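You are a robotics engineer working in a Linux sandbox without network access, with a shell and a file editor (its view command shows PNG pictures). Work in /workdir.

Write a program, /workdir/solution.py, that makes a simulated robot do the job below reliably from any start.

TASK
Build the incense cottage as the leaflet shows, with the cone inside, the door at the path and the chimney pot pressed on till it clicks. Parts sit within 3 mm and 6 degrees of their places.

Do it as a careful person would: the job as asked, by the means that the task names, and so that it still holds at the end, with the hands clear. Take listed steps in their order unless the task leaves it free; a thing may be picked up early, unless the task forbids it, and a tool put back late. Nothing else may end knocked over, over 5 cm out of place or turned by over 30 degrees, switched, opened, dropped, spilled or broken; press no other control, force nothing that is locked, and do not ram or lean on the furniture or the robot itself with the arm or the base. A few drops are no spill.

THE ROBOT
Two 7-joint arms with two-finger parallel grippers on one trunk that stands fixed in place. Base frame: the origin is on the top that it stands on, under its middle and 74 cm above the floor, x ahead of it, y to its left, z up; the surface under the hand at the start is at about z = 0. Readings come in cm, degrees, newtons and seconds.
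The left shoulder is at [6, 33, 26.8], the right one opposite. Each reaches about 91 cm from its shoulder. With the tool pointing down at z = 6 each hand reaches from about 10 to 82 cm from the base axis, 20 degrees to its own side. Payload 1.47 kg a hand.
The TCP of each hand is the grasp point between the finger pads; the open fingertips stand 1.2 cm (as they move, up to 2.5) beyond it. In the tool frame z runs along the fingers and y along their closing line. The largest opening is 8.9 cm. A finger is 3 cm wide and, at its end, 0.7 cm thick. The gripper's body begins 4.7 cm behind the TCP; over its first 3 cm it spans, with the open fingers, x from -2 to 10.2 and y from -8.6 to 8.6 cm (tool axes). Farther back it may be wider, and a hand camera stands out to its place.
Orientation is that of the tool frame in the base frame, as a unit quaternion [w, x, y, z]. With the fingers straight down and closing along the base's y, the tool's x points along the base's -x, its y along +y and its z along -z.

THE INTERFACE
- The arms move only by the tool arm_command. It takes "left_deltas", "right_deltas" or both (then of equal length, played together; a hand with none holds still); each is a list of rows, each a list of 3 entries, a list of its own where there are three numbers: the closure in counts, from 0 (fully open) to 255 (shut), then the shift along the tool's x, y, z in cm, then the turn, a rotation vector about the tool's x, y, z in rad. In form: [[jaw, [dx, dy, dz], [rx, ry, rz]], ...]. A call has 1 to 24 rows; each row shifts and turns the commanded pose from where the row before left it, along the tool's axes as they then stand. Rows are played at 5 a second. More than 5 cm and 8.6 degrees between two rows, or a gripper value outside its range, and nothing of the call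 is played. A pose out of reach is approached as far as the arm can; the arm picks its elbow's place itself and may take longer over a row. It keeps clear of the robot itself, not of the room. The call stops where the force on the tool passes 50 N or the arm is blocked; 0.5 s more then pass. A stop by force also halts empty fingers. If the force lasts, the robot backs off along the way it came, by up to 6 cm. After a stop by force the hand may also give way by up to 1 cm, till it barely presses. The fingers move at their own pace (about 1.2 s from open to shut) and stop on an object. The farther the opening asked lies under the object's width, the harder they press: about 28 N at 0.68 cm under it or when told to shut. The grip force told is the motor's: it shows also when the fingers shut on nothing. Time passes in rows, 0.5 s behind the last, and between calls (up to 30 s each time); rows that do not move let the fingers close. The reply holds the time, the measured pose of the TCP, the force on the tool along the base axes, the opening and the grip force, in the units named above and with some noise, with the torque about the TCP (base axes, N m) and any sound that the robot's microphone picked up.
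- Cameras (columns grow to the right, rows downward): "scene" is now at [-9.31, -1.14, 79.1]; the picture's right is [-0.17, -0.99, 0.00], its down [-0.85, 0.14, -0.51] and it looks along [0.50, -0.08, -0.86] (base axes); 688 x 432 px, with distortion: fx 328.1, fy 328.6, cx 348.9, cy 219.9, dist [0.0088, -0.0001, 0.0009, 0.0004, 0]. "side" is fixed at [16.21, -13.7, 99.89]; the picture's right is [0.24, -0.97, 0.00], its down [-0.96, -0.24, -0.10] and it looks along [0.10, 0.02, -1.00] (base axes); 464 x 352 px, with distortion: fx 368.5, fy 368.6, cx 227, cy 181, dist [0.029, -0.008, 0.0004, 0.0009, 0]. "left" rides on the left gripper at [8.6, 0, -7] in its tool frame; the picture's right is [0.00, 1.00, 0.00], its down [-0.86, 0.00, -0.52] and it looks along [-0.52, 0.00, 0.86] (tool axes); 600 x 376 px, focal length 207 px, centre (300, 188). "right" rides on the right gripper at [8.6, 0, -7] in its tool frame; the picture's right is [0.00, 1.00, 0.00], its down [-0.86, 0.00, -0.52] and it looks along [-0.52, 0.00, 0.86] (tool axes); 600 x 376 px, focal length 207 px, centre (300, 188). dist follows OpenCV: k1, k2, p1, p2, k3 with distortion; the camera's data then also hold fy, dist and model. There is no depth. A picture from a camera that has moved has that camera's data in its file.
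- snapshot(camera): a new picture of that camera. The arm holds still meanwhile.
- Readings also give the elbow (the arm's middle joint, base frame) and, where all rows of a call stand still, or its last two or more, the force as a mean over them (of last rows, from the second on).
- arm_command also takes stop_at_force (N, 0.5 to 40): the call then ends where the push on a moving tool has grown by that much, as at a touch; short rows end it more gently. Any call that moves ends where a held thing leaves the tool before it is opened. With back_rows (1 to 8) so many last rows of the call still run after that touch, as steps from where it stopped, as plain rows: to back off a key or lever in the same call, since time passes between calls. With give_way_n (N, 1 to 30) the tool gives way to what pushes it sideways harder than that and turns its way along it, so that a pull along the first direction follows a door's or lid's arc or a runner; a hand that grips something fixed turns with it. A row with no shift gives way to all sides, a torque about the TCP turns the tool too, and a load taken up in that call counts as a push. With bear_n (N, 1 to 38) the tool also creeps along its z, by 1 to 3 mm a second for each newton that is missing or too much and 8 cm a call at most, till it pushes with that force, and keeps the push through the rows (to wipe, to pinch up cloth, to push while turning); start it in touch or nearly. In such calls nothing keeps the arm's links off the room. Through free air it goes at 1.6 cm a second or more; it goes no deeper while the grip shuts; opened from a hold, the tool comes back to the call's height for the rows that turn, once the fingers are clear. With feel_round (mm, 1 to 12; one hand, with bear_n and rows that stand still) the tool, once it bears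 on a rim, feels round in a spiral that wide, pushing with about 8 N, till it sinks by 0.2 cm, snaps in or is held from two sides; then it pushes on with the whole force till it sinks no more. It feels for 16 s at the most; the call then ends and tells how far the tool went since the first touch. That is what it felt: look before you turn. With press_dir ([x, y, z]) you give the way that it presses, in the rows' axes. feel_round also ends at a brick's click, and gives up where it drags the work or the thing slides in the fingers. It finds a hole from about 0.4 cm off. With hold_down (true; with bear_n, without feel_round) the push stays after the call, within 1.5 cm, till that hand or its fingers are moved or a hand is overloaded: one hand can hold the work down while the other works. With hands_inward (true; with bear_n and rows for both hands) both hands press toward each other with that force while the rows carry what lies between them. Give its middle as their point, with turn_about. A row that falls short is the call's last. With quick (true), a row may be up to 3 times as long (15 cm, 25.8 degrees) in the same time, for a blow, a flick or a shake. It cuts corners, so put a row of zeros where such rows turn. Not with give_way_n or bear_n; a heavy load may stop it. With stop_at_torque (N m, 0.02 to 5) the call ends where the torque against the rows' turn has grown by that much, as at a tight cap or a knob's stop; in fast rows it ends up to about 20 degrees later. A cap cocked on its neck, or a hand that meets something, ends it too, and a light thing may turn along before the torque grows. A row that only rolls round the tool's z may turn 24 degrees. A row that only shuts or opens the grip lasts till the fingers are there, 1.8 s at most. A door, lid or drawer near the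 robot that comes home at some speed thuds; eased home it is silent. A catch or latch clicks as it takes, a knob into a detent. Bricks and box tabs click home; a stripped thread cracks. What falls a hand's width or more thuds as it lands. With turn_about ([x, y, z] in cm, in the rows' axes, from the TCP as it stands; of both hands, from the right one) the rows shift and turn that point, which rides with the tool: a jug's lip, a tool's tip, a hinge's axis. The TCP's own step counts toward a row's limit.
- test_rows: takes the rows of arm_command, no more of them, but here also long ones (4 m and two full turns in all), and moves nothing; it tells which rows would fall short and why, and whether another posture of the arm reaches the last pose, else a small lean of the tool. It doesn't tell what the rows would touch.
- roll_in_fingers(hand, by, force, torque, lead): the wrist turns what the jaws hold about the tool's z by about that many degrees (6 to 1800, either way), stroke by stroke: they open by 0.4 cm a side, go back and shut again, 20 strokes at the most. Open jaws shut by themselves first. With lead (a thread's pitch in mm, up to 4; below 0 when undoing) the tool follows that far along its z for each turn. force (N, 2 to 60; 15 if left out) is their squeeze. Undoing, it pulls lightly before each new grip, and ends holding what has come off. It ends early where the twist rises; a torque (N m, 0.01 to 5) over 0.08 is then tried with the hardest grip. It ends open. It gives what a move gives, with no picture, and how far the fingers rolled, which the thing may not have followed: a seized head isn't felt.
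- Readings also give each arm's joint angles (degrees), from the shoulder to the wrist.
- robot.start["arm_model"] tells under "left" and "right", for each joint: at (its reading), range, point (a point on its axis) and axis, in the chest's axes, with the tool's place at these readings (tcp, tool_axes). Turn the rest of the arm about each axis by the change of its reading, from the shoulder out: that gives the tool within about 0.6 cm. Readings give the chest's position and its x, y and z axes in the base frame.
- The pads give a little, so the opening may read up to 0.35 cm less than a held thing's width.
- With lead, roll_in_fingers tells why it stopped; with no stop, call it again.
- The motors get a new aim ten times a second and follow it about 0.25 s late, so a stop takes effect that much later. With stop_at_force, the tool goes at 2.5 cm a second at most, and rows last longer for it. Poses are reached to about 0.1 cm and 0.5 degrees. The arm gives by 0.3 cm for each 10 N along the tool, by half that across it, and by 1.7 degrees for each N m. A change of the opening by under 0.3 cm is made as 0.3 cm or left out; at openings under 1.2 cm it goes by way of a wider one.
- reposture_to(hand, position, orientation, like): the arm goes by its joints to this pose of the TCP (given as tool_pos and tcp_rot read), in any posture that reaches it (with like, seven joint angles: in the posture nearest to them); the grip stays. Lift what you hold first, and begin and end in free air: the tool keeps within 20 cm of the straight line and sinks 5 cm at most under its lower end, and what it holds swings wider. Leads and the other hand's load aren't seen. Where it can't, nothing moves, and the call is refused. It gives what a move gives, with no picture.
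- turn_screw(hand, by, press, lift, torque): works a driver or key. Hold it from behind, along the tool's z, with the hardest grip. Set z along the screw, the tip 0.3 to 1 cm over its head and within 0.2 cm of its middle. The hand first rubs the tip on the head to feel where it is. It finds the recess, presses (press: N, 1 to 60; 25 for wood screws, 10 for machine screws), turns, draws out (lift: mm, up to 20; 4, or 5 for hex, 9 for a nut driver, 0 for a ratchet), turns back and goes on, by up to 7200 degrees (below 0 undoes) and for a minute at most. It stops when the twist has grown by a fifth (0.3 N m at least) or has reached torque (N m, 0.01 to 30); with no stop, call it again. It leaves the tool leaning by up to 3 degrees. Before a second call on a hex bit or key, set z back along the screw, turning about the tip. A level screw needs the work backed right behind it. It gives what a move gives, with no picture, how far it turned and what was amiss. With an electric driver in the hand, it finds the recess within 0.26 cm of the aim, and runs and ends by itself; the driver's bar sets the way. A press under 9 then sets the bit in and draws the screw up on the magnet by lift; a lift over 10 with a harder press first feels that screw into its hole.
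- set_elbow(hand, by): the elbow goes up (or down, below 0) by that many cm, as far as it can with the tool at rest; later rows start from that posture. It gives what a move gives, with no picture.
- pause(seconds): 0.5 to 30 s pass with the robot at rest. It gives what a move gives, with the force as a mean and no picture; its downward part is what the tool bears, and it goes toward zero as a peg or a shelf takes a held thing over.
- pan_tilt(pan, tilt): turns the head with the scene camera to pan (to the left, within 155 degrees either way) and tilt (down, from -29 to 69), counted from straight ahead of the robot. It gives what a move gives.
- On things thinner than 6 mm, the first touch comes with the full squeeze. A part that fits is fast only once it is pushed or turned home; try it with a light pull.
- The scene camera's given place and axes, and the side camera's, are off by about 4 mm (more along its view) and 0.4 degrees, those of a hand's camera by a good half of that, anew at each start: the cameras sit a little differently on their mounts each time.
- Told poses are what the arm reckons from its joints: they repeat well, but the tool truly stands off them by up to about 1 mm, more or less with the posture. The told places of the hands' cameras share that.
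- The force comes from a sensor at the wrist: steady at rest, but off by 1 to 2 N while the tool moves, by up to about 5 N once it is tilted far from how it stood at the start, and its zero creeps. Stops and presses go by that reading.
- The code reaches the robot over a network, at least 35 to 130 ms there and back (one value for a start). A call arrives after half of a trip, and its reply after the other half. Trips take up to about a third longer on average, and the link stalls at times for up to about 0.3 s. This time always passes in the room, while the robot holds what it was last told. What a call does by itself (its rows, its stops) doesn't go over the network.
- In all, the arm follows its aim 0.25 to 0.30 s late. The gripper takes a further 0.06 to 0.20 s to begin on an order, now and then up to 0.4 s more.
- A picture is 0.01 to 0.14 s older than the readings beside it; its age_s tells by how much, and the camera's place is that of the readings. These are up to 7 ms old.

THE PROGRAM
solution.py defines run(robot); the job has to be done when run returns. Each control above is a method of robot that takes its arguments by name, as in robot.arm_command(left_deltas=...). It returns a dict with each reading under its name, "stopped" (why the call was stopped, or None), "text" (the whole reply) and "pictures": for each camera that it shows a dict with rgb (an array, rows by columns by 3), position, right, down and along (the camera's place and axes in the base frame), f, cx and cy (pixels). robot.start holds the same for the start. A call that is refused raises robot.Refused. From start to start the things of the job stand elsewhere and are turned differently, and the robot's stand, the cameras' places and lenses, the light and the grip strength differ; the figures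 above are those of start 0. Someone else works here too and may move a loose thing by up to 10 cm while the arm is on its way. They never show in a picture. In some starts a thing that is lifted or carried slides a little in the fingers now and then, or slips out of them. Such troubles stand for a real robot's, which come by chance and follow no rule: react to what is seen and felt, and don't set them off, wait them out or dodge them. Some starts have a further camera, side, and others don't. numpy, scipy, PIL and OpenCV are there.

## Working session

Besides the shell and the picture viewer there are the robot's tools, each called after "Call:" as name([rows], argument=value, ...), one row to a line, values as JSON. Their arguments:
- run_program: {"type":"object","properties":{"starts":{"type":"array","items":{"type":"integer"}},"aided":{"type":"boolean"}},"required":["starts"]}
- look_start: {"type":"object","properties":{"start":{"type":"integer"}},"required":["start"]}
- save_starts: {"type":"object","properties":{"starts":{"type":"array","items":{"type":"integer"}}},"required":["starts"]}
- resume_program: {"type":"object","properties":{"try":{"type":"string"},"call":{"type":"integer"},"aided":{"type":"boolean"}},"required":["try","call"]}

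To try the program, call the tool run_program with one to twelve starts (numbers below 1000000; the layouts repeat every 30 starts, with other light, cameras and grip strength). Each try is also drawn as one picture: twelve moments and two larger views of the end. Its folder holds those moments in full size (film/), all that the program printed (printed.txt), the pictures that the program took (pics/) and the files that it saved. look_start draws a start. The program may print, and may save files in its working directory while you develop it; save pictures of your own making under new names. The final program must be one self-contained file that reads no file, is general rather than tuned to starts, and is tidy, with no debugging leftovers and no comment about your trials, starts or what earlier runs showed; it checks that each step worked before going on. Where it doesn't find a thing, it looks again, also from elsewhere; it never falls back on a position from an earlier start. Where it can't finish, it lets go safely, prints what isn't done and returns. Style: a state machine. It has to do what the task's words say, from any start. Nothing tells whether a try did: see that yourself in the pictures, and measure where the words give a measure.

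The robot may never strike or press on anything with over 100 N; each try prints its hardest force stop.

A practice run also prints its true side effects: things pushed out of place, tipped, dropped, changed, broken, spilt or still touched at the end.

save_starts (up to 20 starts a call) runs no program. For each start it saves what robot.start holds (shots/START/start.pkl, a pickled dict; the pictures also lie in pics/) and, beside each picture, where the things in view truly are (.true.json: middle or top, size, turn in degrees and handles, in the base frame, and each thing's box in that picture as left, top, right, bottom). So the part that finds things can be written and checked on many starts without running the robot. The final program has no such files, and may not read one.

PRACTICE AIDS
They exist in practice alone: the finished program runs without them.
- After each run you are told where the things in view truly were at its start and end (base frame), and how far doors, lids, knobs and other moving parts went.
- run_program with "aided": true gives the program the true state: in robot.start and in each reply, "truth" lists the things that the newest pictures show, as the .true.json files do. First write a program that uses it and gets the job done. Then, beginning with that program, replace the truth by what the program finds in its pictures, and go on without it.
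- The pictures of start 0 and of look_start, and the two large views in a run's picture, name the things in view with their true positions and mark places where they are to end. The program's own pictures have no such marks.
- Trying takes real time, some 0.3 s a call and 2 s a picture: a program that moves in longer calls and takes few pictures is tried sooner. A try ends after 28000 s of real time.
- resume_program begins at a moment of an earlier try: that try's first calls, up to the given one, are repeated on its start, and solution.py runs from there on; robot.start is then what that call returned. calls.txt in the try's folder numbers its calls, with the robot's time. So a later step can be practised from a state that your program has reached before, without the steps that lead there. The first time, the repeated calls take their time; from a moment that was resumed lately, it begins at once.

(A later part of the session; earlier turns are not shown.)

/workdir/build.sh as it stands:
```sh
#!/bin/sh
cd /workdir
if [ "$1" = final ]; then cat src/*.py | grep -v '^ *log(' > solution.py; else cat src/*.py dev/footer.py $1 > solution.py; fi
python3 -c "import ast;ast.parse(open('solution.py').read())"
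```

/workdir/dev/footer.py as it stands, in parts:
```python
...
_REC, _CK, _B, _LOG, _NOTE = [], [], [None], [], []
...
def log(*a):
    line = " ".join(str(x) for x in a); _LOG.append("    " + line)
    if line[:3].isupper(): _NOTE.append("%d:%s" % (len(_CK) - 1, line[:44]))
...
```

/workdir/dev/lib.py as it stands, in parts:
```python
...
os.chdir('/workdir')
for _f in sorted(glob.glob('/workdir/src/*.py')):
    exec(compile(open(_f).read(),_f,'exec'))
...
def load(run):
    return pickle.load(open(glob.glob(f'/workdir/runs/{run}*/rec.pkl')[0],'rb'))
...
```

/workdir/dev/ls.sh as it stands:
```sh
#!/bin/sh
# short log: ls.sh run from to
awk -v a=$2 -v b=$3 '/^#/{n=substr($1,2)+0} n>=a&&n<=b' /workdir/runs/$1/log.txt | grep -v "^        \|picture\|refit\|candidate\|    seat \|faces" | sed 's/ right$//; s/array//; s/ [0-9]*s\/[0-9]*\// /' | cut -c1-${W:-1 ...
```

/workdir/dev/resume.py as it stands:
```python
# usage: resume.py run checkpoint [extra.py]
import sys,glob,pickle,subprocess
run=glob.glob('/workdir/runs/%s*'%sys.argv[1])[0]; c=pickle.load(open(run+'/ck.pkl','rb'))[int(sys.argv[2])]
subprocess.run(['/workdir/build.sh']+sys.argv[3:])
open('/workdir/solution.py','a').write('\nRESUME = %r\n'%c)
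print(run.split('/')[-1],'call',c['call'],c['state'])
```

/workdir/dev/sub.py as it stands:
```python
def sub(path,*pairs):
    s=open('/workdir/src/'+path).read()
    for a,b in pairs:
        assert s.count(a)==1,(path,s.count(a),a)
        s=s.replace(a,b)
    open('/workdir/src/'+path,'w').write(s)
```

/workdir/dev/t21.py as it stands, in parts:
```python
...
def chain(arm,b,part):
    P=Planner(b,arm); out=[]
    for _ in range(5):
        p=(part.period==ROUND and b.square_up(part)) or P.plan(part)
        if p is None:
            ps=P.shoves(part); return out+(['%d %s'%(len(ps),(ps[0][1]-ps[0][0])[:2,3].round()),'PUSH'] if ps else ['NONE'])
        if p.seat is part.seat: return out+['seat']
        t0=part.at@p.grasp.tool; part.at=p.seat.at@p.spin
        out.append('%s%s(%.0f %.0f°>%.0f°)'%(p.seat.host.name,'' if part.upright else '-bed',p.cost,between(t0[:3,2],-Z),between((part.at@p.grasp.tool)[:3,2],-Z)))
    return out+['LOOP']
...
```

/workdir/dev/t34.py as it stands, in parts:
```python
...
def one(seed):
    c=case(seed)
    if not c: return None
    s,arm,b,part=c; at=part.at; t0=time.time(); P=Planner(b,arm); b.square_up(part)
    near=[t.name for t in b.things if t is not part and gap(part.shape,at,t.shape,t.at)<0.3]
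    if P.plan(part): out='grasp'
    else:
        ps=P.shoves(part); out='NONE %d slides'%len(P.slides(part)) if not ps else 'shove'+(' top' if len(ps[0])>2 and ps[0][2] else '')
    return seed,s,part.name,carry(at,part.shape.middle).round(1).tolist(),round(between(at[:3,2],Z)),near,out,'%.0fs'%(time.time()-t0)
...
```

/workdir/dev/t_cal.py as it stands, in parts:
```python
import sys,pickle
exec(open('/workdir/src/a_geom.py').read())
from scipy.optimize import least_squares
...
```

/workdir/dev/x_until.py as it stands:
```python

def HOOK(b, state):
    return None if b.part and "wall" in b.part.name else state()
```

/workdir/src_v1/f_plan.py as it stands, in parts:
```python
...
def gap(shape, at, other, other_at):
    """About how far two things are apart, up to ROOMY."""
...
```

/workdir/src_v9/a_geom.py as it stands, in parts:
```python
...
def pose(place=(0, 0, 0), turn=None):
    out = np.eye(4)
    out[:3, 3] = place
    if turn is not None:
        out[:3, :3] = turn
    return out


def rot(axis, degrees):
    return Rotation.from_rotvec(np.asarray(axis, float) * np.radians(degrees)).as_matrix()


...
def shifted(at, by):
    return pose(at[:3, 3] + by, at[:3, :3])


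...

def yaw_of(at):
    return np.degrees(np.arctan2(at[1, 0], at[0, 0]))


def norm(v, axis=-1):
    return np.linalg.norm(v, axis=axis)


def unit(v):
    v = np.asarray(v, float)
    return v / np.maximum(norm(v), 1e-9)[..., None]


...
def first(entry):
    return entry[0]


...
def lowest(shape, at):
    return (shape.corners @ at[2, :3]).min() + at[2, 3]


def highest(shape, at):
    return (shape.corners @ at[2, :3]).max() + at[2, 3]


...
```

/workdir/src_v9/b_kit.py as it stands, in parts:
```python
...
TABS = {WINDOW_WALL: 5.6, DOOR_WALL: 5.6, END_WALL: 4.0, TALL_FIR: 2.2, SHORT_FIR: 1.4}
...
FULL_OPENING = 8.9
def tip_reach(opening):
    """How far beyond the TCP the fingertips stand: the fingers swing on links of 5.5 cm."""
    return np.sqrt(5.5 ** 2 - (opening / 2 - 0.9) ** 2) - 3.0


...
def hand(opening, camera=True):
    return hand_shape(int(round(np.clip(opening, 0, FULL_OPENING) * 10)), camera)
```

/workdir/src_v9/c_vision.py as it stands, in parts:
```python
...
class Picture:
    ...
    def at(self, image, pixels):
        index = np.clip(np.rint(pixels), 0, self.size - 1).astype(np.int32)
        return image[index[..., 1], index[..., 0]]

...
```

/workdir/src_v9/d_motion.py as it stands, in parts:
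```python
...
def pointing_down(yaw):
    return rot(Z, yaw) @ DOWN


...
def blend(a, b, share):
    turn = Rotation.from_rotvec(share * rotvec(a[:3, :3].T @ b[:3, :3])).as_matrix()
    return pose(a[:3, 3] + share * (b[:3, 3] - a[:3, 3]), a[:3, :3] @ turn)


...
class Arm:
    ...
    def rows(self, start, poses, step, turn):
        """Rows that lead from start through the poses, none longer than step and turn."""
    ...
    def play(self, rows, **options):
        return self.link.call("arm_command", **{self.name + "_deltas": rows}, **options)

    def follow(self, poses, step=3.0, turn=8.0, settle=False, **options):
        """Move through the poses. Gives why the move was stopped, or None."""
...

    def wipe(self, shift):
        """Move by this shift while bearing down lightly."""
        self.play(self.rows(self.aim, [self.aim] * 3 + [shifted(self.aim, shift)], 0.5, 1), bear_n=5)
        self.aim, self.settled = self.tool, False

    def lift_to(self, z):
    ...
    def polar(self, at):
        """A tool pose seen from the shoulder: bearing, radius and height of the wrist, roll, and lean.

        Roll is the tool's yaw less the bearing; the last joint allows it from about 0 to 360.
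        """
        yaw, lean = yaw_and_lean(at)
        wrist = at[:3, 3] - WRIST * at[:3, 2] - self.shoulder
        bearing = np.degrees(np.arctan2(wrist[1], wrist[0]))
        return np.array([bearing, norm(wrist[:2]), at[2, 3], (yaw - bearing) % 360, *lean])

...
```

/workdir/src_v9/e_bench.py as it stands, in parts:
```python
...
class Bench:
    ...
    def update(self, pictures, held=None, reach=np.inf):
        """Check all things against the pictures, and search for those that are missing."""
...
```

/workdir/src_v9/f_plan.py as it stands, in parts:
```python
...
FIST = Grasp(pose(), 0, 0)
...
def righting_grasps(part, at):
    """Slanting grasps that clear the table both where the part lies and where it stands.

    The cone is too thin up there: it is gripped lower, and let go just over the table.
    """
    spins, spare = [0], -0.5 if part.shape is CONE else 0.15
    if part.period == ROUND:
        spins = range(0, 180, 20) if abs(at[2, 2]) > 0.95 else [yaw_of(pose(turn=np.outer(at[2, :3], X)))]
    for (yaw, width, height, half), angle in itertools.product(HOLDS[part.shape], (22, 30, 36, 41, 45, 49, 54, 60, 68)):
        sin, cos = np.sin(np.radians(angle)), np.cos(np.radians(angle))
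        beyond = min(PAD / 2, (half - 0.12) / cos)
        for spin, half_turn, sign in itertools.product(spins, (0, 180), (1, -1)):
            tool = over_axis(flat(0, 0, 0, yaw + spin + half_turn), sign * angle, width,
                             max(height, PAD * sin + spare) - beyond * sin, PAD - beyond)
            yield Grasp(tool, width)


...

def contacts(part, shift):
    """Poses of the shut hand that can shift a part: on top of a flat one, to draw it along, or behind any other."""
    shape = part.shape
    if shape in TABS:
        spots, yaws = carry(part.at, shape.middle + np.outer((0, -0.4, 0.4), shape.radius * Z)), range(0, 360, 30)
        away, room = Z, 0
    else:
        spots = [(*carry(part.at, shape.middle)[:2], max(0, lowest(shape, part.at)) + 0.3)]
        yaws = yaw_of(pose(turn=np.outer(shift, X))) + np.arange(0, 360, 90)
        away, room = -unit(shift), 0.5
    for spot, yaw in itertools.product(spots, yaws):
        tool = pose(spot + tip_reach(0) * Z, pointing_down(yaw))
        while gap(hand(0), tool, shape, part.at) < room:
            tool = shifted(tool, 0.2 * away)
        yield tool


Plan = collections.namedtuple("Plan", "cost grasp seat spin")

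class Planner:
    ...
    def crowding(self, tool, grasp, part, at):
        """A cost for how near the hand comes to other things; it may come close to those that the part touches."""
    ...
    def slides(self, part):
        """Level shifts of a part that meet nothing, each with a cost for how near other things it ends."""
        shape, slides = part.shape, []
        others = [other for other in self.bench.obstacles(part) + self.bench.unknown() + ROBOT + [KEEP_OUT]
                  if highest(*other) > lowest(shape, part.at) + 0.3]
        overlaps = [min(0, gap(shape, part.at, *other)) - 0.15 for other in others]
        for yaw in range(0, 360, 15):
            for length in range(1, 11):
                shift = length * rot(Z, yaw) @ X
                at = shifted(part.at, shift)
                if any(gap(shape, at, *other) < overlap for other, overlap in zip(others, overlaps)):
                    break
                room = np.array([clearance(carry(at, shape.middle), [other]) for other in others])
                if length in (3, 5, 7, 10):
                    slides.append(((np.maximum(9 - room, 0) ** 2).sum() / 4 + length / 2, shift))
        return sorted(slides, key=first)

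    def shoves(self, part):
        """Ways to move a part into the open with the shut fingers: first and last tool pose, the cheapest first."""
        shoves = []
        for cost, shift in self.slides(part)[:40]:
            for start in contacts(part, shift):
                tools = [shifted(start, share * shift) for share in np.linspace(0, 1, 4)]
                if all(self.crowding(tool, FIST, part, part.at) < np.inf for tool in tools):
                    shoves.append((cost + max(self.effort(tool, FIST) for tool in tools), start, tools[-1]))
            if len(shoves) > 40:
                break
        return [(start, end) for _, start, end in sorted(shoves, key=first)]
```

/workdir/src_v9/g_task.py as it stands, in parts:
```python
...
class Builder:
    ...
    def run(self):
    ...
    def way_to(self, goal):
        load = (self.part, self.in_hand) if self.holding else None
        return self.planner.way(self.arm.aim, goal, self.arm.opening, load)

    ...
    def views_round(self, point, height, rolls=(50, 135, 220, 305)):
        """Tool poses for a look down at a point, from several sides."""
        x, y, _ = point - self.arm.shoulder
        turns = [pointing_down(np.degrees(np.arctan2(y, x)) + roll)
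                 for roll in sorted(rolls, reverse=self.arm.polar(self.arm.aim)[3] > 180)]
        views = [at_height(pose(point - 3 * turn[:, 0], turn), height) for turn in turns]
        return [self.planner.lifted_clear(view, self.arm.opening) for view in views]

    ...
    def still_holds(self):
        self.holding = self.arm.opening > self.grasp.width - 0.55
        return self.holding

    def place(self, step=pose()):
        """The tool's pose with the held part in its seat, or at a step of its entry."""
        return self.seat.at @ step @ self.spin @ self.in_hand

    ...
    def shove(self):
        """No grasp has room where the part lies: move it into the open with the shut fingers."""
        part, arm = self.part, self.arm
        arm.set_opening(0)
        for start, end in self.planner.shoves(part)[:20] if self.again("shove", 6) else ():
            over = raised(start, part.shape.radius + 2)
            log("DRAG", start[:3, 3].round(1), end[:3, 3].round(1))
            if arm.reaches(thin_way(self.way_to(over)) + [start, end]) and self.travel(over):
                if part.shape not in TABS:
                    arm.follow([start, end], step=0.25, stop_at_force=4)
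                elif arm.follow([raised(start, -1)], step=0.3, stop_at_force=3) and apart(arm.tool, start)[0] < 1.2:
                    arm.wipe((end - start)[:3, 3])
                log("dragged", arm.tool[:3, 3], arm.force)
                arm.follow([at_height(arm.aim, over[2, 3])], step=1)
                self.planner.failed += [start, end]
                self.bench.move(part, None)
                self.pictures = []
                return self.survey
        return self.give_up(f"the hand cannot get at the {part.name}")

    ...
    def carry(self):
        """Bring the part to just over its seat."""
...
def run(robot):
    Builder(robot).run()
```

```bash
cd /workdir; grep -n -A22 "    def shove(self)" src/g_task.py; python3 - <<'E'
p='/workdir/src/f_plan.py'; s=open(p).read()
a=s.index('def contacts(part, shift):'); b=s.index('Plan = collections.namedtuple')
s=s[:a]+'''def backed_off(part, spot, yaw, away, room):
    """The shut hand, pointed down at a spot and then moved away till it has that much room from the part."""
    tool = pose(spot + tip_reach(0) * Z, pointing_down(yaw))
    while gap(hand(0), tool, part.shape, part.at) < room:
        tool = shifted(tool, 0.2 * away)
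    return tool


def contacts(part, shift):
    """Shoves that shift a part: from behind, the lower the better, unless it is flat; or by bearing on its top."""
    shape, heading = part.shape, yaw_of(pose(turn=np.outer(shift, X)))
    foot = np.array([*carry(part.at, shape.middle)[:2], max(0, lowest(shape, part.at))])
    heights = [] if shape in TABS else np.arange(0.3, min(3, highest(shape, part.at) - foot[2] - 0.3), 0.4)
    for height, yaw in itertools.product(heights, range(0, 360, 90)):
        tool = backed_off(part, foot + height * Z, heading + yaw, -unit(shift), 0.5)
        yield Shove(3 * height, tool, shifted(tool, shift), False)
    for share, yaw in itertools.product((0, -0.4, 0.4) if shape in TABS else [0], range(0, 360, 30)):
        tool = backed_off(part, carry(part.at, shape.middle + share * shape.radius * Z), heading + yaw, Z, 0)
        yield Shove(10, tool, shifted(tool, shift), True)


Shove = collections.namedtuple("Shove", "cost start end on_top")
'''+s[b:]
a=s.index('    def shoves(self, part):'); b=s.index('sorted(shoves, key=first)]\n',a)+len('sorted(shoves, key=first)]\n')
s=s[:a]+'''    def shoves(self, part):
        """Ways to move a part into the open with the shut fingers, the cheapest first."""
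        shoves = []
        for cost, shift in self.slides(part)[:60]:
            for shove in contacts(part, shift):
                tools = [blend(shove.start, shove.end, share) for share in np.linspace(0, 1, 4)]
                if all(self.crowding(tool, FIST, part, part.at) < np.inf for tool in tools):
                    effort = max(self.effort(tool, FIST) for tool in tools)
                    shoves.append(shove._replace(cost=shove.cost + cost + effort))
            if len(shoves) > 60:
                break
        return sorted(shoves, key=first)
'''+s[b:]
old='''            for length in range(1, 11):
                shift = length * rot(Z, yaw) @ X
'''
new='''            for length in range(1, 11):
                shift = length * rot(Z, yaw) @ self.bench.base.at[:3, 0]
'''
assert old in s; s=s.replace(old,new)
open(p,'w').write(s)
exec(open('/workdir/dev/sub.py').read())
sub('g_task.py',('for start, end in self.planner.shoves(part)[:20] if','for _, start, end, on_top in self.planner.shoves(part)[:20] if'),('                if part.shape not in TABS:\n                    arm.follow([start, end]','                if not on_top:\n                    arm.follow([start, end]'))
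E
sed -i "s/' top' if len(ps\[0\])>2 and ps\[0\]\[2\] else ''/' top' if ps[0].on_top else '     z%.1f'%(ps[0].start[2,3]-tip_reach(0))/; s/'NONE %d slides'/'NONE      %d slides'/" dev/t34.py; sed -i "s/(ps\[0\]\[1\]-ps\[0\]\[0\])\[:2,3\].round()/((ps[0].end-ps[0].start)[:2,3].round(),ps[0].on_top,round(ps[0].start[2,3]-tip_reach(0),1))/" dev/t21.py
export OMP_NUM_THREADS=1 OPENBLAS_NUM_THREADS=1; L=$(grep -v "^\[" /tmp/t34_a.txt | awk '{printf "%s,",$1}'); echo $L > /tmp/L; timeout 560 python3 -u dev/t34.py "[$L]" 2>&1 | cut -c1-300
```

```text
272:    def shove(self):
273-        """No grasp has room where the part lies: move it into the open with the shut fingers."""
274-        part, arm = self.part, self.arm
275-        arm.set_opening(0)
276-        for start, end in self.planner.shoves(part)[:20] if self.again("shove", 6) else ():
277-            over = raised(start, part.shape.radius + 2)
278-            log("DRAG", start[:3, 3].round(1), end[:3, 3].round(1))
279-            if arm.reaches(thin_way(self.way_to(over)) + [start, end]) and self.travel(over):
280-                if part.shape not in TABS:
281-                    arm.follow([start, end], step=0.25, stop_at_force=4)
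282-                elif arm.follow([raised(start, -1)], step=0.3, stop_at_force=3) and apart(arm.tool, start)[0] < 1.2:
283-                    arm.wipe((end - start)[:3, 3])
284-                log("dragged", arm.tool[:3, 3], arm.force)
285-                arm.follow([at_height(arm.aim, over[2, 3])], step=1)
286-                self.planner.failed += [start, end]
287-                self.bench.move(part, None)
288-                self.pictures = []
289-                return self.survey
290-        return self.give_up(f"the hand cannot get at the {part.name}")
291-
292-    def approach(self):
293-        """Hover over the part and measure it from there."""
294-        part, arm = self.part, self.arm
6 13 incense cone [33.2, -22.6, 0.6] 100 ['base'] shove top 11s
7 28 incense cone [45.5, -15.6, 0.6] 100 ['base', 'roof'] shove top 16s
8 21 burner cup [33.1, -31.9, 1.4] 90 ['rack'] shove     z2.3 9s
14 4 chimney pot [39.2, 0.8, 1.2] 90 ['rack'] shove top 10s
15 27 chimney pot [27.9, -24.0, 1.2] 90 ['rack'] shove top 8s
16 16 incense cone [21.4, -6.2, 0.6] 100 ['base', 'rack'] shove top 14s
18 26 incense cone [27.4, -18.1, 0.6] 100 ['base'] shove top 10s
32 26 burner cup [45.6, -1.1, 1.4] 90 ['base', 'roof'] shove top 9s
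33 26 incense cone [32.1, -22.9, 1.7] 0 ['base'] shove     z2.7 16s
36 11 burner cup [43.8, -6.5, 1.1] 0 ['base', 'roof'] shove     z0.3 10s
37 4 chimney pot [37.3, 0.6, 1.2] 90 [] shove top 9s
40 16 chimney pot [23.6, -6.3, 1.2] 0 ['base'] shove top 14s
48 3 incense cone [21.4, -3.4, 0.6] 100 ['base'] shove top 12s
62 13 incense cone [33.7, 0.4, 0.6] 100 ['base'] NONE      11 slides 13s
63 13 incense cone [26.2, -3.3, 0.6] 100 ['base'] shove top 21s
66 28 chimney pot [44.5, -24.6, 1.2] 90 ['base', 'rack'] shove     z1.5 7s
76 16 chimney pot [29.7, -31.0, 1.2] 90 ['rack'] shove     z1.5 7s
80 27 chimney pot [29.1, -24.2, 1.2] 90 ['rack'] shove top 9s
82 21 chimney pot [33.8, -31.4, 1.2] 90 ['rack'] shove     z0.3 7s
87 18 incense cone [31.3, -24.8, 0.6] 100 [] shove top 12s
89 25 incense cone [31.1, -1.6, 0.6] 100 [] NONE      17 slides 14s
92 13 incense cone [32.8, -24.5, 0.6] 100 ['rack'] NONE      14 slides 11s
97 4 chimney pot [34.1, -23.8, 1.2] 90 ['base'] shove     z0.3 7s
102 13 burner cup [42.1, 1.4, 1.4] 90 ['base', 'rack'] shove top 10s
109 16 incense cone [19.8, -8.2, 0.6] 100 ['base'] shove top 12s
113 8 burner cup [32.2, -26.4, 1.4] 90 [] shove     z0.3 8s
114 4 chimney pot [33.4, 0.6, 1.2] 90 ['base'] shove top 14s
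115 18 chimney pot [28.6, -24.4, 1.2] 90 ['base'] shove     z0.3 7s
[(('burner cup', 'shove    '), 3), (('burner cup', 'shove top'), 2), (('chimney pot', 'shove    '), 5), (('chimney pot', 'shove top'), 6), (('incense cone', 'NONE     '), 3), (('incense cone', 'shove    '), 1), (('incense cone', 'shove top'), 8)]
```

```bash
cd /workdir; python3 - <<'E'
exec(open('/workdir/dev/sub.py').read())
import glob,os
f=[os.path.basename(p) for p in glob.glob('/workdir/src/*.py') if 'def wipe' in open(p).read()][0]
sub(f,('''        """Move by this shift while bearing down lightly."""
        self.play(self.rows(self.aim, [self.aim] * 3 + [shifted(self.aim, shift)], 0.5, 1), bear_n=5)
        self.aim, self.settled = self.tool, False
''','''        """Move by this shift while bearing down lightly, bit by bit, unless the fingertips drop off their support."""
        count = round(norm(shift))
        for _ in range(count):
            height = self.tool[2, 3]
            self.play(self.rows(self.aim, [self.aim, shifted(self.aim, shift / count)], 0.5, 1), bear_n=5)
            self.aim, self.settled = self.tool, False
            log("wipe", self.tool[:3, 3], self.force)
            if self.tool[2, 3] < height - 0.35:
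                break
'''))
import pickle,subprocess
C=pickle.load(open('/workdir/runs/056_start127/ck.pkl','rb'))
c=[c for c in C if c['state']=='carry'][0]; print(c['call'],c['part'])
c.update(state='lost',call=47,holding=False)
subprocess.run(['/workdir/build.sh','dev/x_until.py'])
open('/workdir/dev/x_127.py','w').write('''
def HOOK(b, state):
    if len(_CK) == 1: b.arm.aim = b.arm.tool
    return None if b.part and "cone" in b.part.name else state()
RESUME = %r
'''%c)
subprocess.run(['/workdir/build.sh','dev/x_127.py'])
E
```

```text
46 3
```

Call:
resume_program(try="055_start127", call=47, aided=true)

```text
start 127: the program ran to its end; ended at 398 s after 163 calls; force stops 0; side effects: none; picture: runs/057_start127/film.png
truly, at the start (base frame, cm): cottage base middle [36.0, -12.0, 1.2], turned -90.0 degrees; door wall middle [33.2, 6.8, 4.9], turned -68.0 degrees; two-window wall middle [38.0, 8.8, 4.9], turned -68.0 degrees; end wall middle [37.5, -31.8, 4.9], turned -103.0 degrees; end wall middle [42.6, -32.9, 4.9], turned -103.0 degrees; tall fir middle [42.8, 10.8, 6.0], turned -68.0 degrees; short fir middle [32.4, -30.6, 4.5], turned -103.0 degrees; burner cup middle [18.1, -29.4, 1.1], turned 53.0 degrees; incense cone middle [18.6, -16.3, 1.7], turned 137.0 degrees; cottage roof middle [50.5, -8.0, 3.6], turned -90.0 degrees; chimney pot middle [51.2, -25.8, 1.3], turned -76.0 degrees; cottage leaflet middle [64.9, -12.0, 13.3], turned -90.0 degrees; mould divider middle [40.4, -53.5, 4.7], turned -90.0 degrees; mould divider middle [35.8, -53.5, 4.7], turned -90.0 degrees; panel rack middle [37.5, -31.8, 1.0], turned -103.0 degrees; wall rack middle [38.0, 8.8, 1.0], turned -68.0 degrees
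truly, at the end (base frame, cm): cottage base middle [36.0, -12.0, 1.2], turned -90.0 degrees; door wall middle [33.2, 6.8, 4.9], turned -68.0 degrees; two-window wall middle [38.0, 8.8, 4.9], turned -68.0 degrees; end wall middle [37.5, -31.8, 4.9], turned -103.0 degrees; end wall middle [42.6, -32.9, 4.9], turned -103.0 degrees; tall fir middle [42.8, 10.8, 6.0], turned -68.0 degrees; short fir middle [32.4, -30.6, 4.5], turned -103.0 degrees; burner cup middle [37.4, -8.7, 2.6], turned -170.0 degrees; incense cone middle [18.6, -16.3, 1.7], turned 137.0 degrees; cottage roof middle [50.5, -8.0, 3.6], turned -90.0 degrees; chimney pot middle [51.2, -25.8, 1.3], turned -76.0 degrees; wall rack middle [38.0, 8.8, 1.0], turned -68.0 degrees; panel rack middle [37.5, -31.8, 1.0], turned -103.0 degrees; cottage leaflet middle [64.9, -12.0, 13.3], turned -90.0 degrees; jar lid middle [33.5, 24.0, 1.7], turned -90.0 degrees; tumbler top middle [42.0, 24.0, 1.0], turned -90.0 degrees
0:lost burner cu; 0:LOST burner cup [ 24.54 -22.16   9.28]; 1:survey burner cu; 3:examine burner cu; 5:DRAG [ 32.7 -24.3   4.8] [ 25.7 -24.2   4.8]; 6:survey burner cu; 8:examine burner cu; 12:STOP  the held thing left the tool; the comm; 12:TRAVEL FAILED stopped in row 23 (right hand); 13:lost burner cu; 13:LOST burner cup [ 24.39 -27.91  11.06]; 14:survey burner cu; 16:examine burner cu; 16:SET elbow [-13.3, -46.31, 45.09]; 20:STOP  the held thing left the tool; the comm; 20:TRAVEL FAILED stopped in row 18 (right hand); 21:lost burner cu; 21:LOST burner cup [37.25 -9.06  7.86]; 22:survey burner cu; 24:examine burner cu | cpu 56 real 245
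```

```bash
cd /workdir; W=170 dev/ls.sh 057_start127 3 32 | cut -c1-420
```

```text
#3 7 examine burner cup | fallen burner cup 0.89 (([ 29.3, -24.2,   1.4]), 90)
#4 13 plan burner cup
#5 18 shove burner cup | DRAG [ 32.7 -24.3   4.8] [ 25.7 -24.2   4.8] | dragged [ 25.68 -24.21   4.77] [-0.1  0.1  0.7]
#6 21 survey burner cup | fallen burner cup 0.9 (([ 23. , -24.3,   1.4]), 86)
#8 27 examine burner cup | fallen burner cup 0.9 (([ 23. , -24.3,   1.3]), 89)
#9 32 plan burner cup | option 18.8 table [ 24. -30.   0.] makeshift tilts 29 60 rolls 164.0 34.0
#10 36 approach burner cup
#11 36 take burner cup | gripped 2.81 [0.4, 0.8, 0.7] [ 0.055  0.037 -0.046]
#12 36 carry burner cup | STOP  the held thing left the tool; the commanded pose is now the measured one | TRAVEL FAILED stopped in row 23 (right hand): the held thing left the tool; the commanded pose is now the measured one 6.152300949141476 5.858549560889122
#13 36 lost burner cup | LOST burner cup [ 24.39 -27.91  11.06]
#14 36 survey burner cup
#16 38 examine burner cup | SET elbow [-13.3, -46.31, 45.09] | fallen burner cup 0.93 (([ 25. , -24.1,   1. ]), 0)
#17 43 plan burner cup | option 1.6 base [37. -9.  2.]  tilts 15 15 rolls 184.0 263.0
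#18 43 approach burner cup
#19 44 take burner cup | gripped 2.72 [-0.8, 0.5, 0.4] [0.074 0.028 0.003]
#20 44 carry burner cup | STOP  the held thing left the tool; the commanded pose is now the measured one | TRAVEL FAILED stopped in row 18 (right hand): the held thing left the tool; the commanded pose is now the measured one 0.20634731305393098 1.2180626944331647
#21 44 lost burner cup | LOST burner cup [37.25 -9.06  7.86]
#22 44 survey burner cup | fallen burner cup 0.94 (([ 35.6, -11.5,   3.6]), 0)
#24 50 examine burner cup | fallen burner cup 0.93 (([ 35.6, -11.6,   3.4]), 0)
#25 56 plan burner cup | option 0.0 base [37. -9.  2.]  tilts 0 0 rolls 254.0 92.0
#26 56 approach burner cup
#27 56 take burner cup | gripped 2.81 [-0.4, 0.3, 0.8] [-0.016 -0.014 -0.081]
#28 56 carry burner cup
#29 56 align burner cup | in hand [(np.float64(0.92), ([0.01, 0.03]))]
#30 56 insert burner cup | insert short [ 0.05 -0.01  0.06] []
#32 56 verify burner cup
```

```bash
cd /workdir; for d in runs/*/; do if [ -f $d/log.txt ] && ! grep -q "DROPS, SHARE" $d/solution.py; then n=$(grep -c "STOP.*held thing left" $d/log.txt); c=$(grep -c "^#.* carry " $d/log.txt); [ $n -gt 0 ] && echo "$d slips $n carries $c: $(grep -A3 'STOP.*held thing left' $d/log.txt | grep -o 'LOST [a-z -]*\|row [0-9]*' | tr '\n' ' ')"; fi; done; echo; for d in runs/*/; do if [ -f $d/log.txt ] && ! grep -q "DROPS, SHARE" $d/solution.py; then grep -c "^#.* carry " $d/log.txt; fi; done | awk '{s+=$1;n++}END{print n,"runs",s,"carries"}'
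```

```text
runs/016_start7/ slips 3 carries 5: row 7 LOST burner cup  row 14 LOST burner cup  row 13 LOST burner cup  
runs/023_start9/ slips 1 carries 11: row 5 LOST burner cup  
runs/025_start6/ slips 8 carries 0: 
runs/027_start10/ slips 2 carries 12: row 5 LOST burner cup  row 14 LOST burner cup  
runs/027_start7/ slips 2 carries 13: row 8 LOST burner cup  row 4 LOST inner end wall  
runs/029_start50/ slips 2 carries 11: row 5 LOST outer end wall  row 5 LOST tall fir  
runs/036_start53/ slips 2 carries 5: row 5 LOST outer end wall  row 4 LOST outer end wall  
runs/046_start67/ slips 1 carries 5: row 18 LOST roof  
runs/053_start84/ slips 1 carries 13: row 5 LOST incense cone  
runs/057_start127/ slips 2 carries 3: row 23 LOST burner cup  row 18 LOST burner cup  

72 runs 532 carries
```

```bash
cd /workdir; cp dev/x_127.py dev/x_127b.py; cat >> dev/x_127b.py <<'E'
_contacts = contacts
def contacts(part, shift): return (s for s in _contacts(part, shift) if s.on_top)
def HOOK(b, state):
    if len(_CK) == 1: b.arm.aim = b.arm.tool
    return None if b.state_name == "approach" else state()
E
./build.sh dev/x_127b.py
```

```text
(no output)
```

Call:
resume_program(try="055_start127", call=47, aided=true)

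```text
start 127: the program ran to its end; ended at 228 s after 68 calls; force stops 0; side effects: none; picture: runs/058_start127/film.png
truly, at the start (base frame, cm): cottage base middle [36.0, -12.0, 1.2], turned -90.0 degrees; door wall middle [33.2, 6.8, 4.9], turned -68.0 degrees; two-window wall middle [38.0, 8.8, 4.9], turned -68.0 degrees; end wall middle [37.5, -31.8, 4.9], turned -103.0 degrees; end wall middle [42.6, -32.9, 4.9], turned -103.0 degrees; tall fir middle [42.8, 10.8, 6.0], turned -68.0 degrees; short fir middle [32.4, -30.6, 4.5], turned -103.0 degrees; burner cup middle [18.1, -29.4, 1.1], turned 53.0 degrees; incense cone middle [18.6, -16.3, 1.7], turned 137.0 degrees; cottage roof middle [50.5, -8.0, 3.6], turned -90.0 degrees; chimney pot middle [51.2, -25.8, 1.3], turned -76.0 degrees; cottage leaflet middle [64.9, -12.0, 13.3], turned -90.0 degrees; mould divider middle [40.4, -53.5, 4.7], turned -90.0 degrees; mould divider middle [35.8, -53.5, 4.7], turned -90.0 degrees; panel rack middle [37.5, -31.8, 1.0], turned -103.0 degrees; wall rack middle [38.0, 8.8, 1.0], turned -68.0 degrees
truly, at the end (base frame, cm): cottage base middle [36.0, -12.0, 1.2], turned -90.0 degrees; door wall middle [33.2, 6.8, 4.9], turned -68.0 degrees; two-window wall middle [38.0, 8.8, 4.9], turned -68.0 degrees; end wall middle [37.5, -31.8, 4.9], turned -103.0 degrees; end wall middle [42.6, -32.9, 4.9], turned -103.0 degrees; tall fir middle [42.8, 10.8, 6.0], turned -68.0 degrees; short fir middle [32.4, -30.6, 4.5], turned -103.0 degrees; burner cup middle [24.5, -24.2, 1.4], turned 80.0 degrees; incense cone middle [18.6, -16.3, 1.7], turned 137.0 degrees; cottage roof middle [50.5, -8.0, 3.6], turned -90.0 degrees; chimney pot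 middle [51.2, -25.8, 1.3], turned -76.0 degrees; panel rack middle [37.5, -31.8, 1.0], turned -103.0 degrees; mould divider middle [26.6, -53.5, 4.7], turned -90.0 degrees; mould divider middle [31.2, -53.5, 4.7], turned -90.0 degrees; mould divider middle [35.8, -53.5, 4.7], turned -90.0 degrees; divider rack middle [33.5, -53.5, 1.0], turned -90.0 degrees
0:lost burner cu; 0:LOST burner cup [ 24.54 -22.16   9.28]; 1:survey burner cu; 3:examine burner cu; 5:DRAG [ 29.3 -24.3   5.2] [ 22.3 -24.3   5.2]; 6:survey burner cu; 8:examine burner cu | cpu 39 real 120
```

```bash
cd /workdir; W=170 dev/ls.sh 058_start127 3 32 | cut -c1-720; grep -l "DRAG" runs/*/log.txt | while read f; do echo $f $(grep "^#.* shove\|^#.* drag" $f | cut -d' ' -f1,3-5 | tr '\n' ';'); done
```

```text
#3 6 examine burner cup | fallen burner cup 0.87 (([ 29.3, -24.3,   1.4]), 89)
#4 12 plan burner cup
#5 18 shove burner cup | DRAG [ 29.3 -24.3   5.2] [ 22.3 -24.3   5.2] | wipe [ 28.52 -24.18   5.15] [0.2 0.1 4.4] | wipe [ 27.54 -24.21   5.15] [1.4 0.2 4.5] | wipe [ 26.5  -24.21   5.16] [1.2 0.3 4.2] | wipe [ 25.53 -24.22   5.15] [1.3 0.6 3.9] | wipe [ 24.5  -24.2    5.15] [1.3 0.5 4.5] | wipe [ 24.52 -24.19   5.15] [-0.9 -0.4  7.6] | wipe [ 24.44 -24.14   5.13] [ 1.4 -0.2  4.5] | dragged [ 24.44 -24.14   5.13] [ 1.4 -0.2  4.5]
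#6 20 survey burner cup | fallen burner cup 0.89 (([ 24.4, -24.1,   1.4]), 88)
#8 26 examine burner cup | fallen burner cup 0.91 (([ 24.4, -24.2,   1.4]), 88)
#9 31 plan burner cup | option 1.6 table [ 25. -22.   1.] makeshift tilts 15 15 rolls 226.0 177.0
#10 39 approach burner cup
runs/038_start53/log.txt #1 drag outer end;#6 drag outer end;
runs/039_start58/log.txt #31 drag incense cone;#36 drag incense cone;#41 drag incense cone;#46 drag incense cone;#51 drag incense cone;
runs/039_start61/log.txt #219 drag chimney pot;#287 drag chimney pot;
runs/045_start67/log.txt #68 drag roof right;#73 drag roof right;#78 drag roof right;#83 drag roof right;#88 drag roof right;
runs/045_start69/log.txt #123 drag short fir;
runs/048_start76/log.txt #69 drag incense cone;#74 drag incense cone;#79 drag incense cone;#84 drag incense cone;#95 drag incense cone;
runs/049_start76/log.txt #1 drag incense cone;#6 drag incense cone;#11 drag incense cone;#16 drag incense cone;#21 drag incense cone;
runs/051_start76/log.txt #1 drag incense cone;#6 drag incense cone;#11 drag incense cone;#16 drag incense cone;#21 drag incense cone;
runs/052_start76/log.txt #1 shove incense cone;
runs/057_start127/log.txt #5 shove burner cup;
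runs/058_start127/log.txt #5 shove burner cup;
```

```bash
cd /workdir; python3 - <<'E'
p='/workdir/src/f_plan.py'; s=open(p).read()
a=s.index('def contacts(part, shift):'); b=s.index('Plan = collections.namedtuple')
s=s[:a]+'''def pushes(part, shift):
    """Ways to push a part along from behind, the lower the better. A flat part is too thin for that."""
    shape = part.shape
    foot = np.array([*carry(part.at, shape.middle)[:2], max(0, lowest(shape, part.at))])
    heights = [] if shape in TABS else np.arange(0.3, min(3, highest(shape, part.at) - foot[2] - 0.3), 0.4)
    for height, yaw in itertools.product(heights, range(0, 360, 90)):
        tool = backed_off(part, foot + height * Z, heading(shift) + yaw, -unit(shift), 0.5)
        yield Shove(4 * height, tool, shifted(tool, shift), False)


def drags(part, shift):
    """Ways to draw a part along by bearing on its top: a last resort, as only a flat part is sure to follow."""
    shape = part.shape
    for share, yaw in itertools.product((0, -0.4, 0.4) if shape in TABS else [0], range(0, 360, 30)):
        tool = backed_off(part, carry(part.at, shape.middle + share * shape.radius * Z), heading(shift) + yaw, Z, 0)
        yield Shove(50, tool, shifted(tool, shift), True)


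'''+s[b:]
s=s.replace('''def backed_off(''','''Shove = collections.namedtuple("Shove", "cost start end on_top")


def backed_off(''')
a=s.index('    def shoves(self, part):'); b=s.index('sorted(shoves, key=first)\n',a)+len('sorted(shoves, key=first)\n')
s=s[:a]+'''    def shoves(self, part):
        """Ways to move a part into the open with the shut fingers, the cheapest first."""
        def with_room(kind):
            for cost, shift in slides:
                for shove in kind(part, shift):
                    tools = [blend(shove.start, shove.end, share) for share in np.linspace(0, 1, 4)]
                    if all(self.crowding(tool, FIST, part, part.at) < np.inf for tool in tools):
                        yield shove._replace(cost=shove.cost + cost + max(self.effort(tool, FIST) for tool in tools))

        slides = self.slides(part)[:60]
        return sorted([*itertools.islice(with_room(pushes), 120), *itertools.islice(with_room(drags), 40)], key=first)
'''+s[b:]
s=s.replace("[yaw_of(pose(turn=np.outer(at[2, :3], X)))]","[heading(at[2])]")
open(p,'w').write(s)
exec(open('/workdir/dev/sub.py').read())
sub('a_geom.py',('''def yaw_of(at):
    return np.degrees(np.arctan2(at[1, 0], at[0, 0]))
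''','''def heading(direction):
    return np.degrees(np.arctan2(direction[1], direction[0]))


def yaw_of(at):
    return heading(at[:, 0])
'''))
import glob,os
f=[os.path.basename(p) for p in glob.glob('/workdir/src/*.py') if 'def wipe' in open(p).read()][0]
sub(f,("bearing = np.degrees(np.arctan2(wrist[1], wrist[0]))","bearing = heading(wrist)"))
sub('g_task.py',("self.planner.shoves(part)[:20]","self.planner.shoves(part)[:40]"),('''        x, y, _ = point - self.arm.shoulder
        turns = [pointing_down(np.degrees(np.arctan2(y, x)) + roll)
''','''        turns = [pointing_down(heading(point - self.arm.shoulder) + roll)
'''))
E
export OMP_NUM_THREADS=1 OPENBLAS_NUM_THREADS=1; timeout 560 python3 -u dev/t34.py "[$(cat /tmp/L)]" 2>&1 | cut -c1-300 | sed 's/\[.*\] [0-9]* \[.*\]//' | tr '\n' ';'; python3 dev/resume.py 038_start53 1
```

```text
6 13 incense cone  shove top 13s;7 28 incense cone  shove top 19s;8 21 burner cup  shove     z2.3 10s;14 4 chimney pot  shove top 11s;15 27 chimney pot  shove     z0.3 14s;16 16 incense cone  shove top 15s;18 26 incense cone  shove     z0.3 17s;32 26 burner cup  shove     z2.3 10s;33 26 incense cone  shove     z2.7 18s;36 11 burner cup  shove     z0.3 11s;37 4 chimney pot  shove     z1.5 10s;40 16 chimney pot  shove     z1.9 15s;48 3 incense cone  shove     z0.7 21s;62 13 incense cone  NONE      11 slides 14s;63 13 incense cone  shove top 23s;66 28 chimney pot  shove     z1.5 12s;76 16 chimney pot  shove     z1.5 8s;80 27 chimney pot  shove     z1.5 12s;82 21 chimney pot  shove     z0.3 9s;87 18 incense cone  shove     z0.3 13s;89 25 incense cone  NONE      17 slides 15s;92 13 incense cone  NONE      14 slides 12s;97 4 chimney pot  shove     z0.3 10s;102 13 burner cup  shove     z2.3 12s;109 16 incense cone  shove     z0.3 15s;113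 8 burner cup  shove     z0.3 11s;114 4 chimney pot  shove     z1.9 14s;115 18 chimney pot  shove     z0.3 11s;[(('burner cup', 'shove    '), 5), (('chimney pot', 'shove    '), 10), (('chimney pot', 'shove top'), 1), (('incense cone', 'NONE     '), 3), (('incense cone', 'shove    '), 5), (('incense cone', 'shove top'), 4)];038_start53 call 135 drag
```

```bash
cd /workdir; cat > dev/x_stop.py <<'E'

def HOOK(b, state):
    return None if b.state_name == "approach" else state()
E
python3 dev/resume.py 045_start69 123 dev/x_stop.py; sed -i "s/'state': 'drag'/'state': 'shove'/" solution.py; grep -c "RESUME = {" runs/045_start69/solution.py
```

```text
045_start69 call 399 drag
0
```

Call:
resume_program(try="045_start69", call=399, aided=true)

```text
start 69: the program ran to its end; ended at 766 s after 44 calls; force stops 0; side effects: none; picture: runs/059_start69/film.png
truly, at the start (base frame, cm): cottage base middle [34.2, -10.8, 1.2], turned -92.0 degrees; door wall middle [26.6, 12.5, 4.9], turned -93.0 degrees; two-window wall middle [31.8, 12.2, 4.9], turned -93.0 degrees; end wall middle [27.6, -32.3, 4.9], turned -82.0 degrees; end wall middle [32.8, -31.5, 4.9], turned -82.0 degrees; tall fir middle [37.0, 11.8, 6.0], turned -93.0 degrees; short fir middle [22.5, -33.0, 4.5], turned -82.0 degrees; burner cup middle [20.2, -16.2, 1.1], turned 56.0 degrees; incense cone middle [15.4, -25.7, 1.7], turned -166.0 degrees; cottage roof middle [49.3, -11.2, 3.6], turned -103.0 degrees; chimney pot middle [49.1, -21.6, 1.3], turned -33.0 degrees; mould divider middle [40.4, -53.5, 4.7], turned -90.0 degrees; mould divider middle [35.8, -53.5, 4.7], turned -90.0 degrees; mould divider middle [31.2, -53.5, 4.7], turned -90.0 degrees; mould divider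 middle [26.6, -53.5, 4.7], turned -90.0 degrees; cottage leaflet middle [64.9, -12.0, 13.3], turned -90.0 degrees
truly, at the end (base frame, cm): cottage base middle [34.2, -10.8, 1.2], turned -92.0 degrees; door wall middle [32.2, -7.5, 5.3], turned -91.0 degrees; two-window wall middle [39.3, -7.7, 5.3], turned 89.0 degrees; end wall middle [35.6, -12.3, 5.3], turned -2.0 degrees; end wall middle [35.9, -2.8, 5.3], turned 178.0 degrees; tall fir middle [37.0, 11.8, 6.0], turned -93.0 degrees; short fir middle [41.2, -24.8, 0.5], turned -82.0 degrees; burner cup middle [35.8, -7.6, 2.6], turned 57.0 degrees; incense cone middle [35.7, -7.5, 4.7], turned -176.0 degrees; cottage roof middle [35.8, -7.5, 12.0], turned 88.0 degrees; chimney pot middle [35.8, -7.5, 15.9], turned 71.0 degrees; panel rack middle [27.6, -32.3, 1.0], turned -81.0 degrees; cottage leaflet middle [65.0, -12.0, 13.3], turned -90.0 degrees; mould divider middle [40.4, -53.5, 4.7], turned -90.0 degrees; mould divider middle [35.8, -53.5, 4.7], turned -90.0 degrees; mould divider middle [31.2, -53.5, 4.7], turned -90.0 degrees
0:DRAG [ 32.8 -23.1   3.5] [ 42.3 -26.    3.5]; 1:survey short fir; 3:examine short fir | cpu 16 real 69
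```

```bash
cd /workdir; W=170 dev/ls.sh 059_start69 0 32 | cut -c1-720
```

```text
#0 1 shove short fir | DRAG [ 32.8 -23.1   3.5] [ 42.3 -26.    3.5] | wipe [ 33.66 -23.36   3.36] [-2.1  1.1  4.7] | wipe [ 34.64 -23.7    3.36] [-1.1  0.6  2.4] | wipe [ 35.58 -23.91   3.35] [-2.3  1.   4.3] | wipe [ 36.54 -24.26   3.36] [-1.8  0.3  3.5] | wipe [ 37.54 -24.55   3.34] [-1.7  1.   3.7] | wipe [ 38.52 -24.81   3.36] [-1.8  0.8  3.9] | wipe [ 39.48 -25.16   3.36] [-1.7  1.2  3.3] | wipe [ 40.43 -25.44   3.35] [-1.8  1.6  4. ] | wipe [ 41.38 -25.7    3.36] [-1.9  0.9  4.1] | wipe [ 42.31 -25.92   3.35] [-2.   1.2  3.5] | dragged [ 42.31 -25.92   3.35] [-2.   1.2  3.5]
#1 2 survey short fir | fallen short fir 0.82 (([ 41.4, -24.9,   0.4]), 90)
#3 9 examine short fir | fallen short fir 0.85 (([ 41.4, -24.8,   0.5]), 91)
#4 15 plan short fir | option 12.3 rack [27. 12.  2.] makeshift tilts 31 60 rolls 177.0 83.0
#5 16 approach short fir
```

```bash
cd /workdir; cat > dev/x_drop2.py <<'E'

_DROPPED = collections.Counter()
def HOOK(b, state):
    if b.state_name == "carry" and b.seat is b.part.seat and _DROPPED[b.part.name] < 1 and any(k in b.part.name for k in DROPS) and b.still_holds():
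        _DROPPED[b.part.name] += 1
        rng = np.random.default_rng(int(abs(b.part.at[0, 3]) * 1000)); arm = b.arm
        rows = arm.rows(arm.aim, b.way_to(b.place(b.seat.entry[0])), 3, 8)
        n = min(len(rows), 24, int(rng.integers(4, 8)) if rng.random() < 0.5 else int(rng.integers(4, len(rows) + 2)))
        arm.jaw = int(255 * (1 - b.grasp.opening / FULL_OPENING))
        for r in rows[n - 2:n]: r[0] = arm.jaw
        arm.play(rows[:n]); arm.aim, arm.settled, b.holding = arm.tool, False, False
        return b.lost
    if b.state_name in ("finish",): _NOTE[:] = [n for n in _NOTE if "DRAG" in n or "STOP" in n or "retry" in n]
    return state()
DROPS = ["cup", "cone", "wall", "roof", "pot", "fir"]
E
./build.sh dev/x_drop2.py
```

```text
(no output)
```

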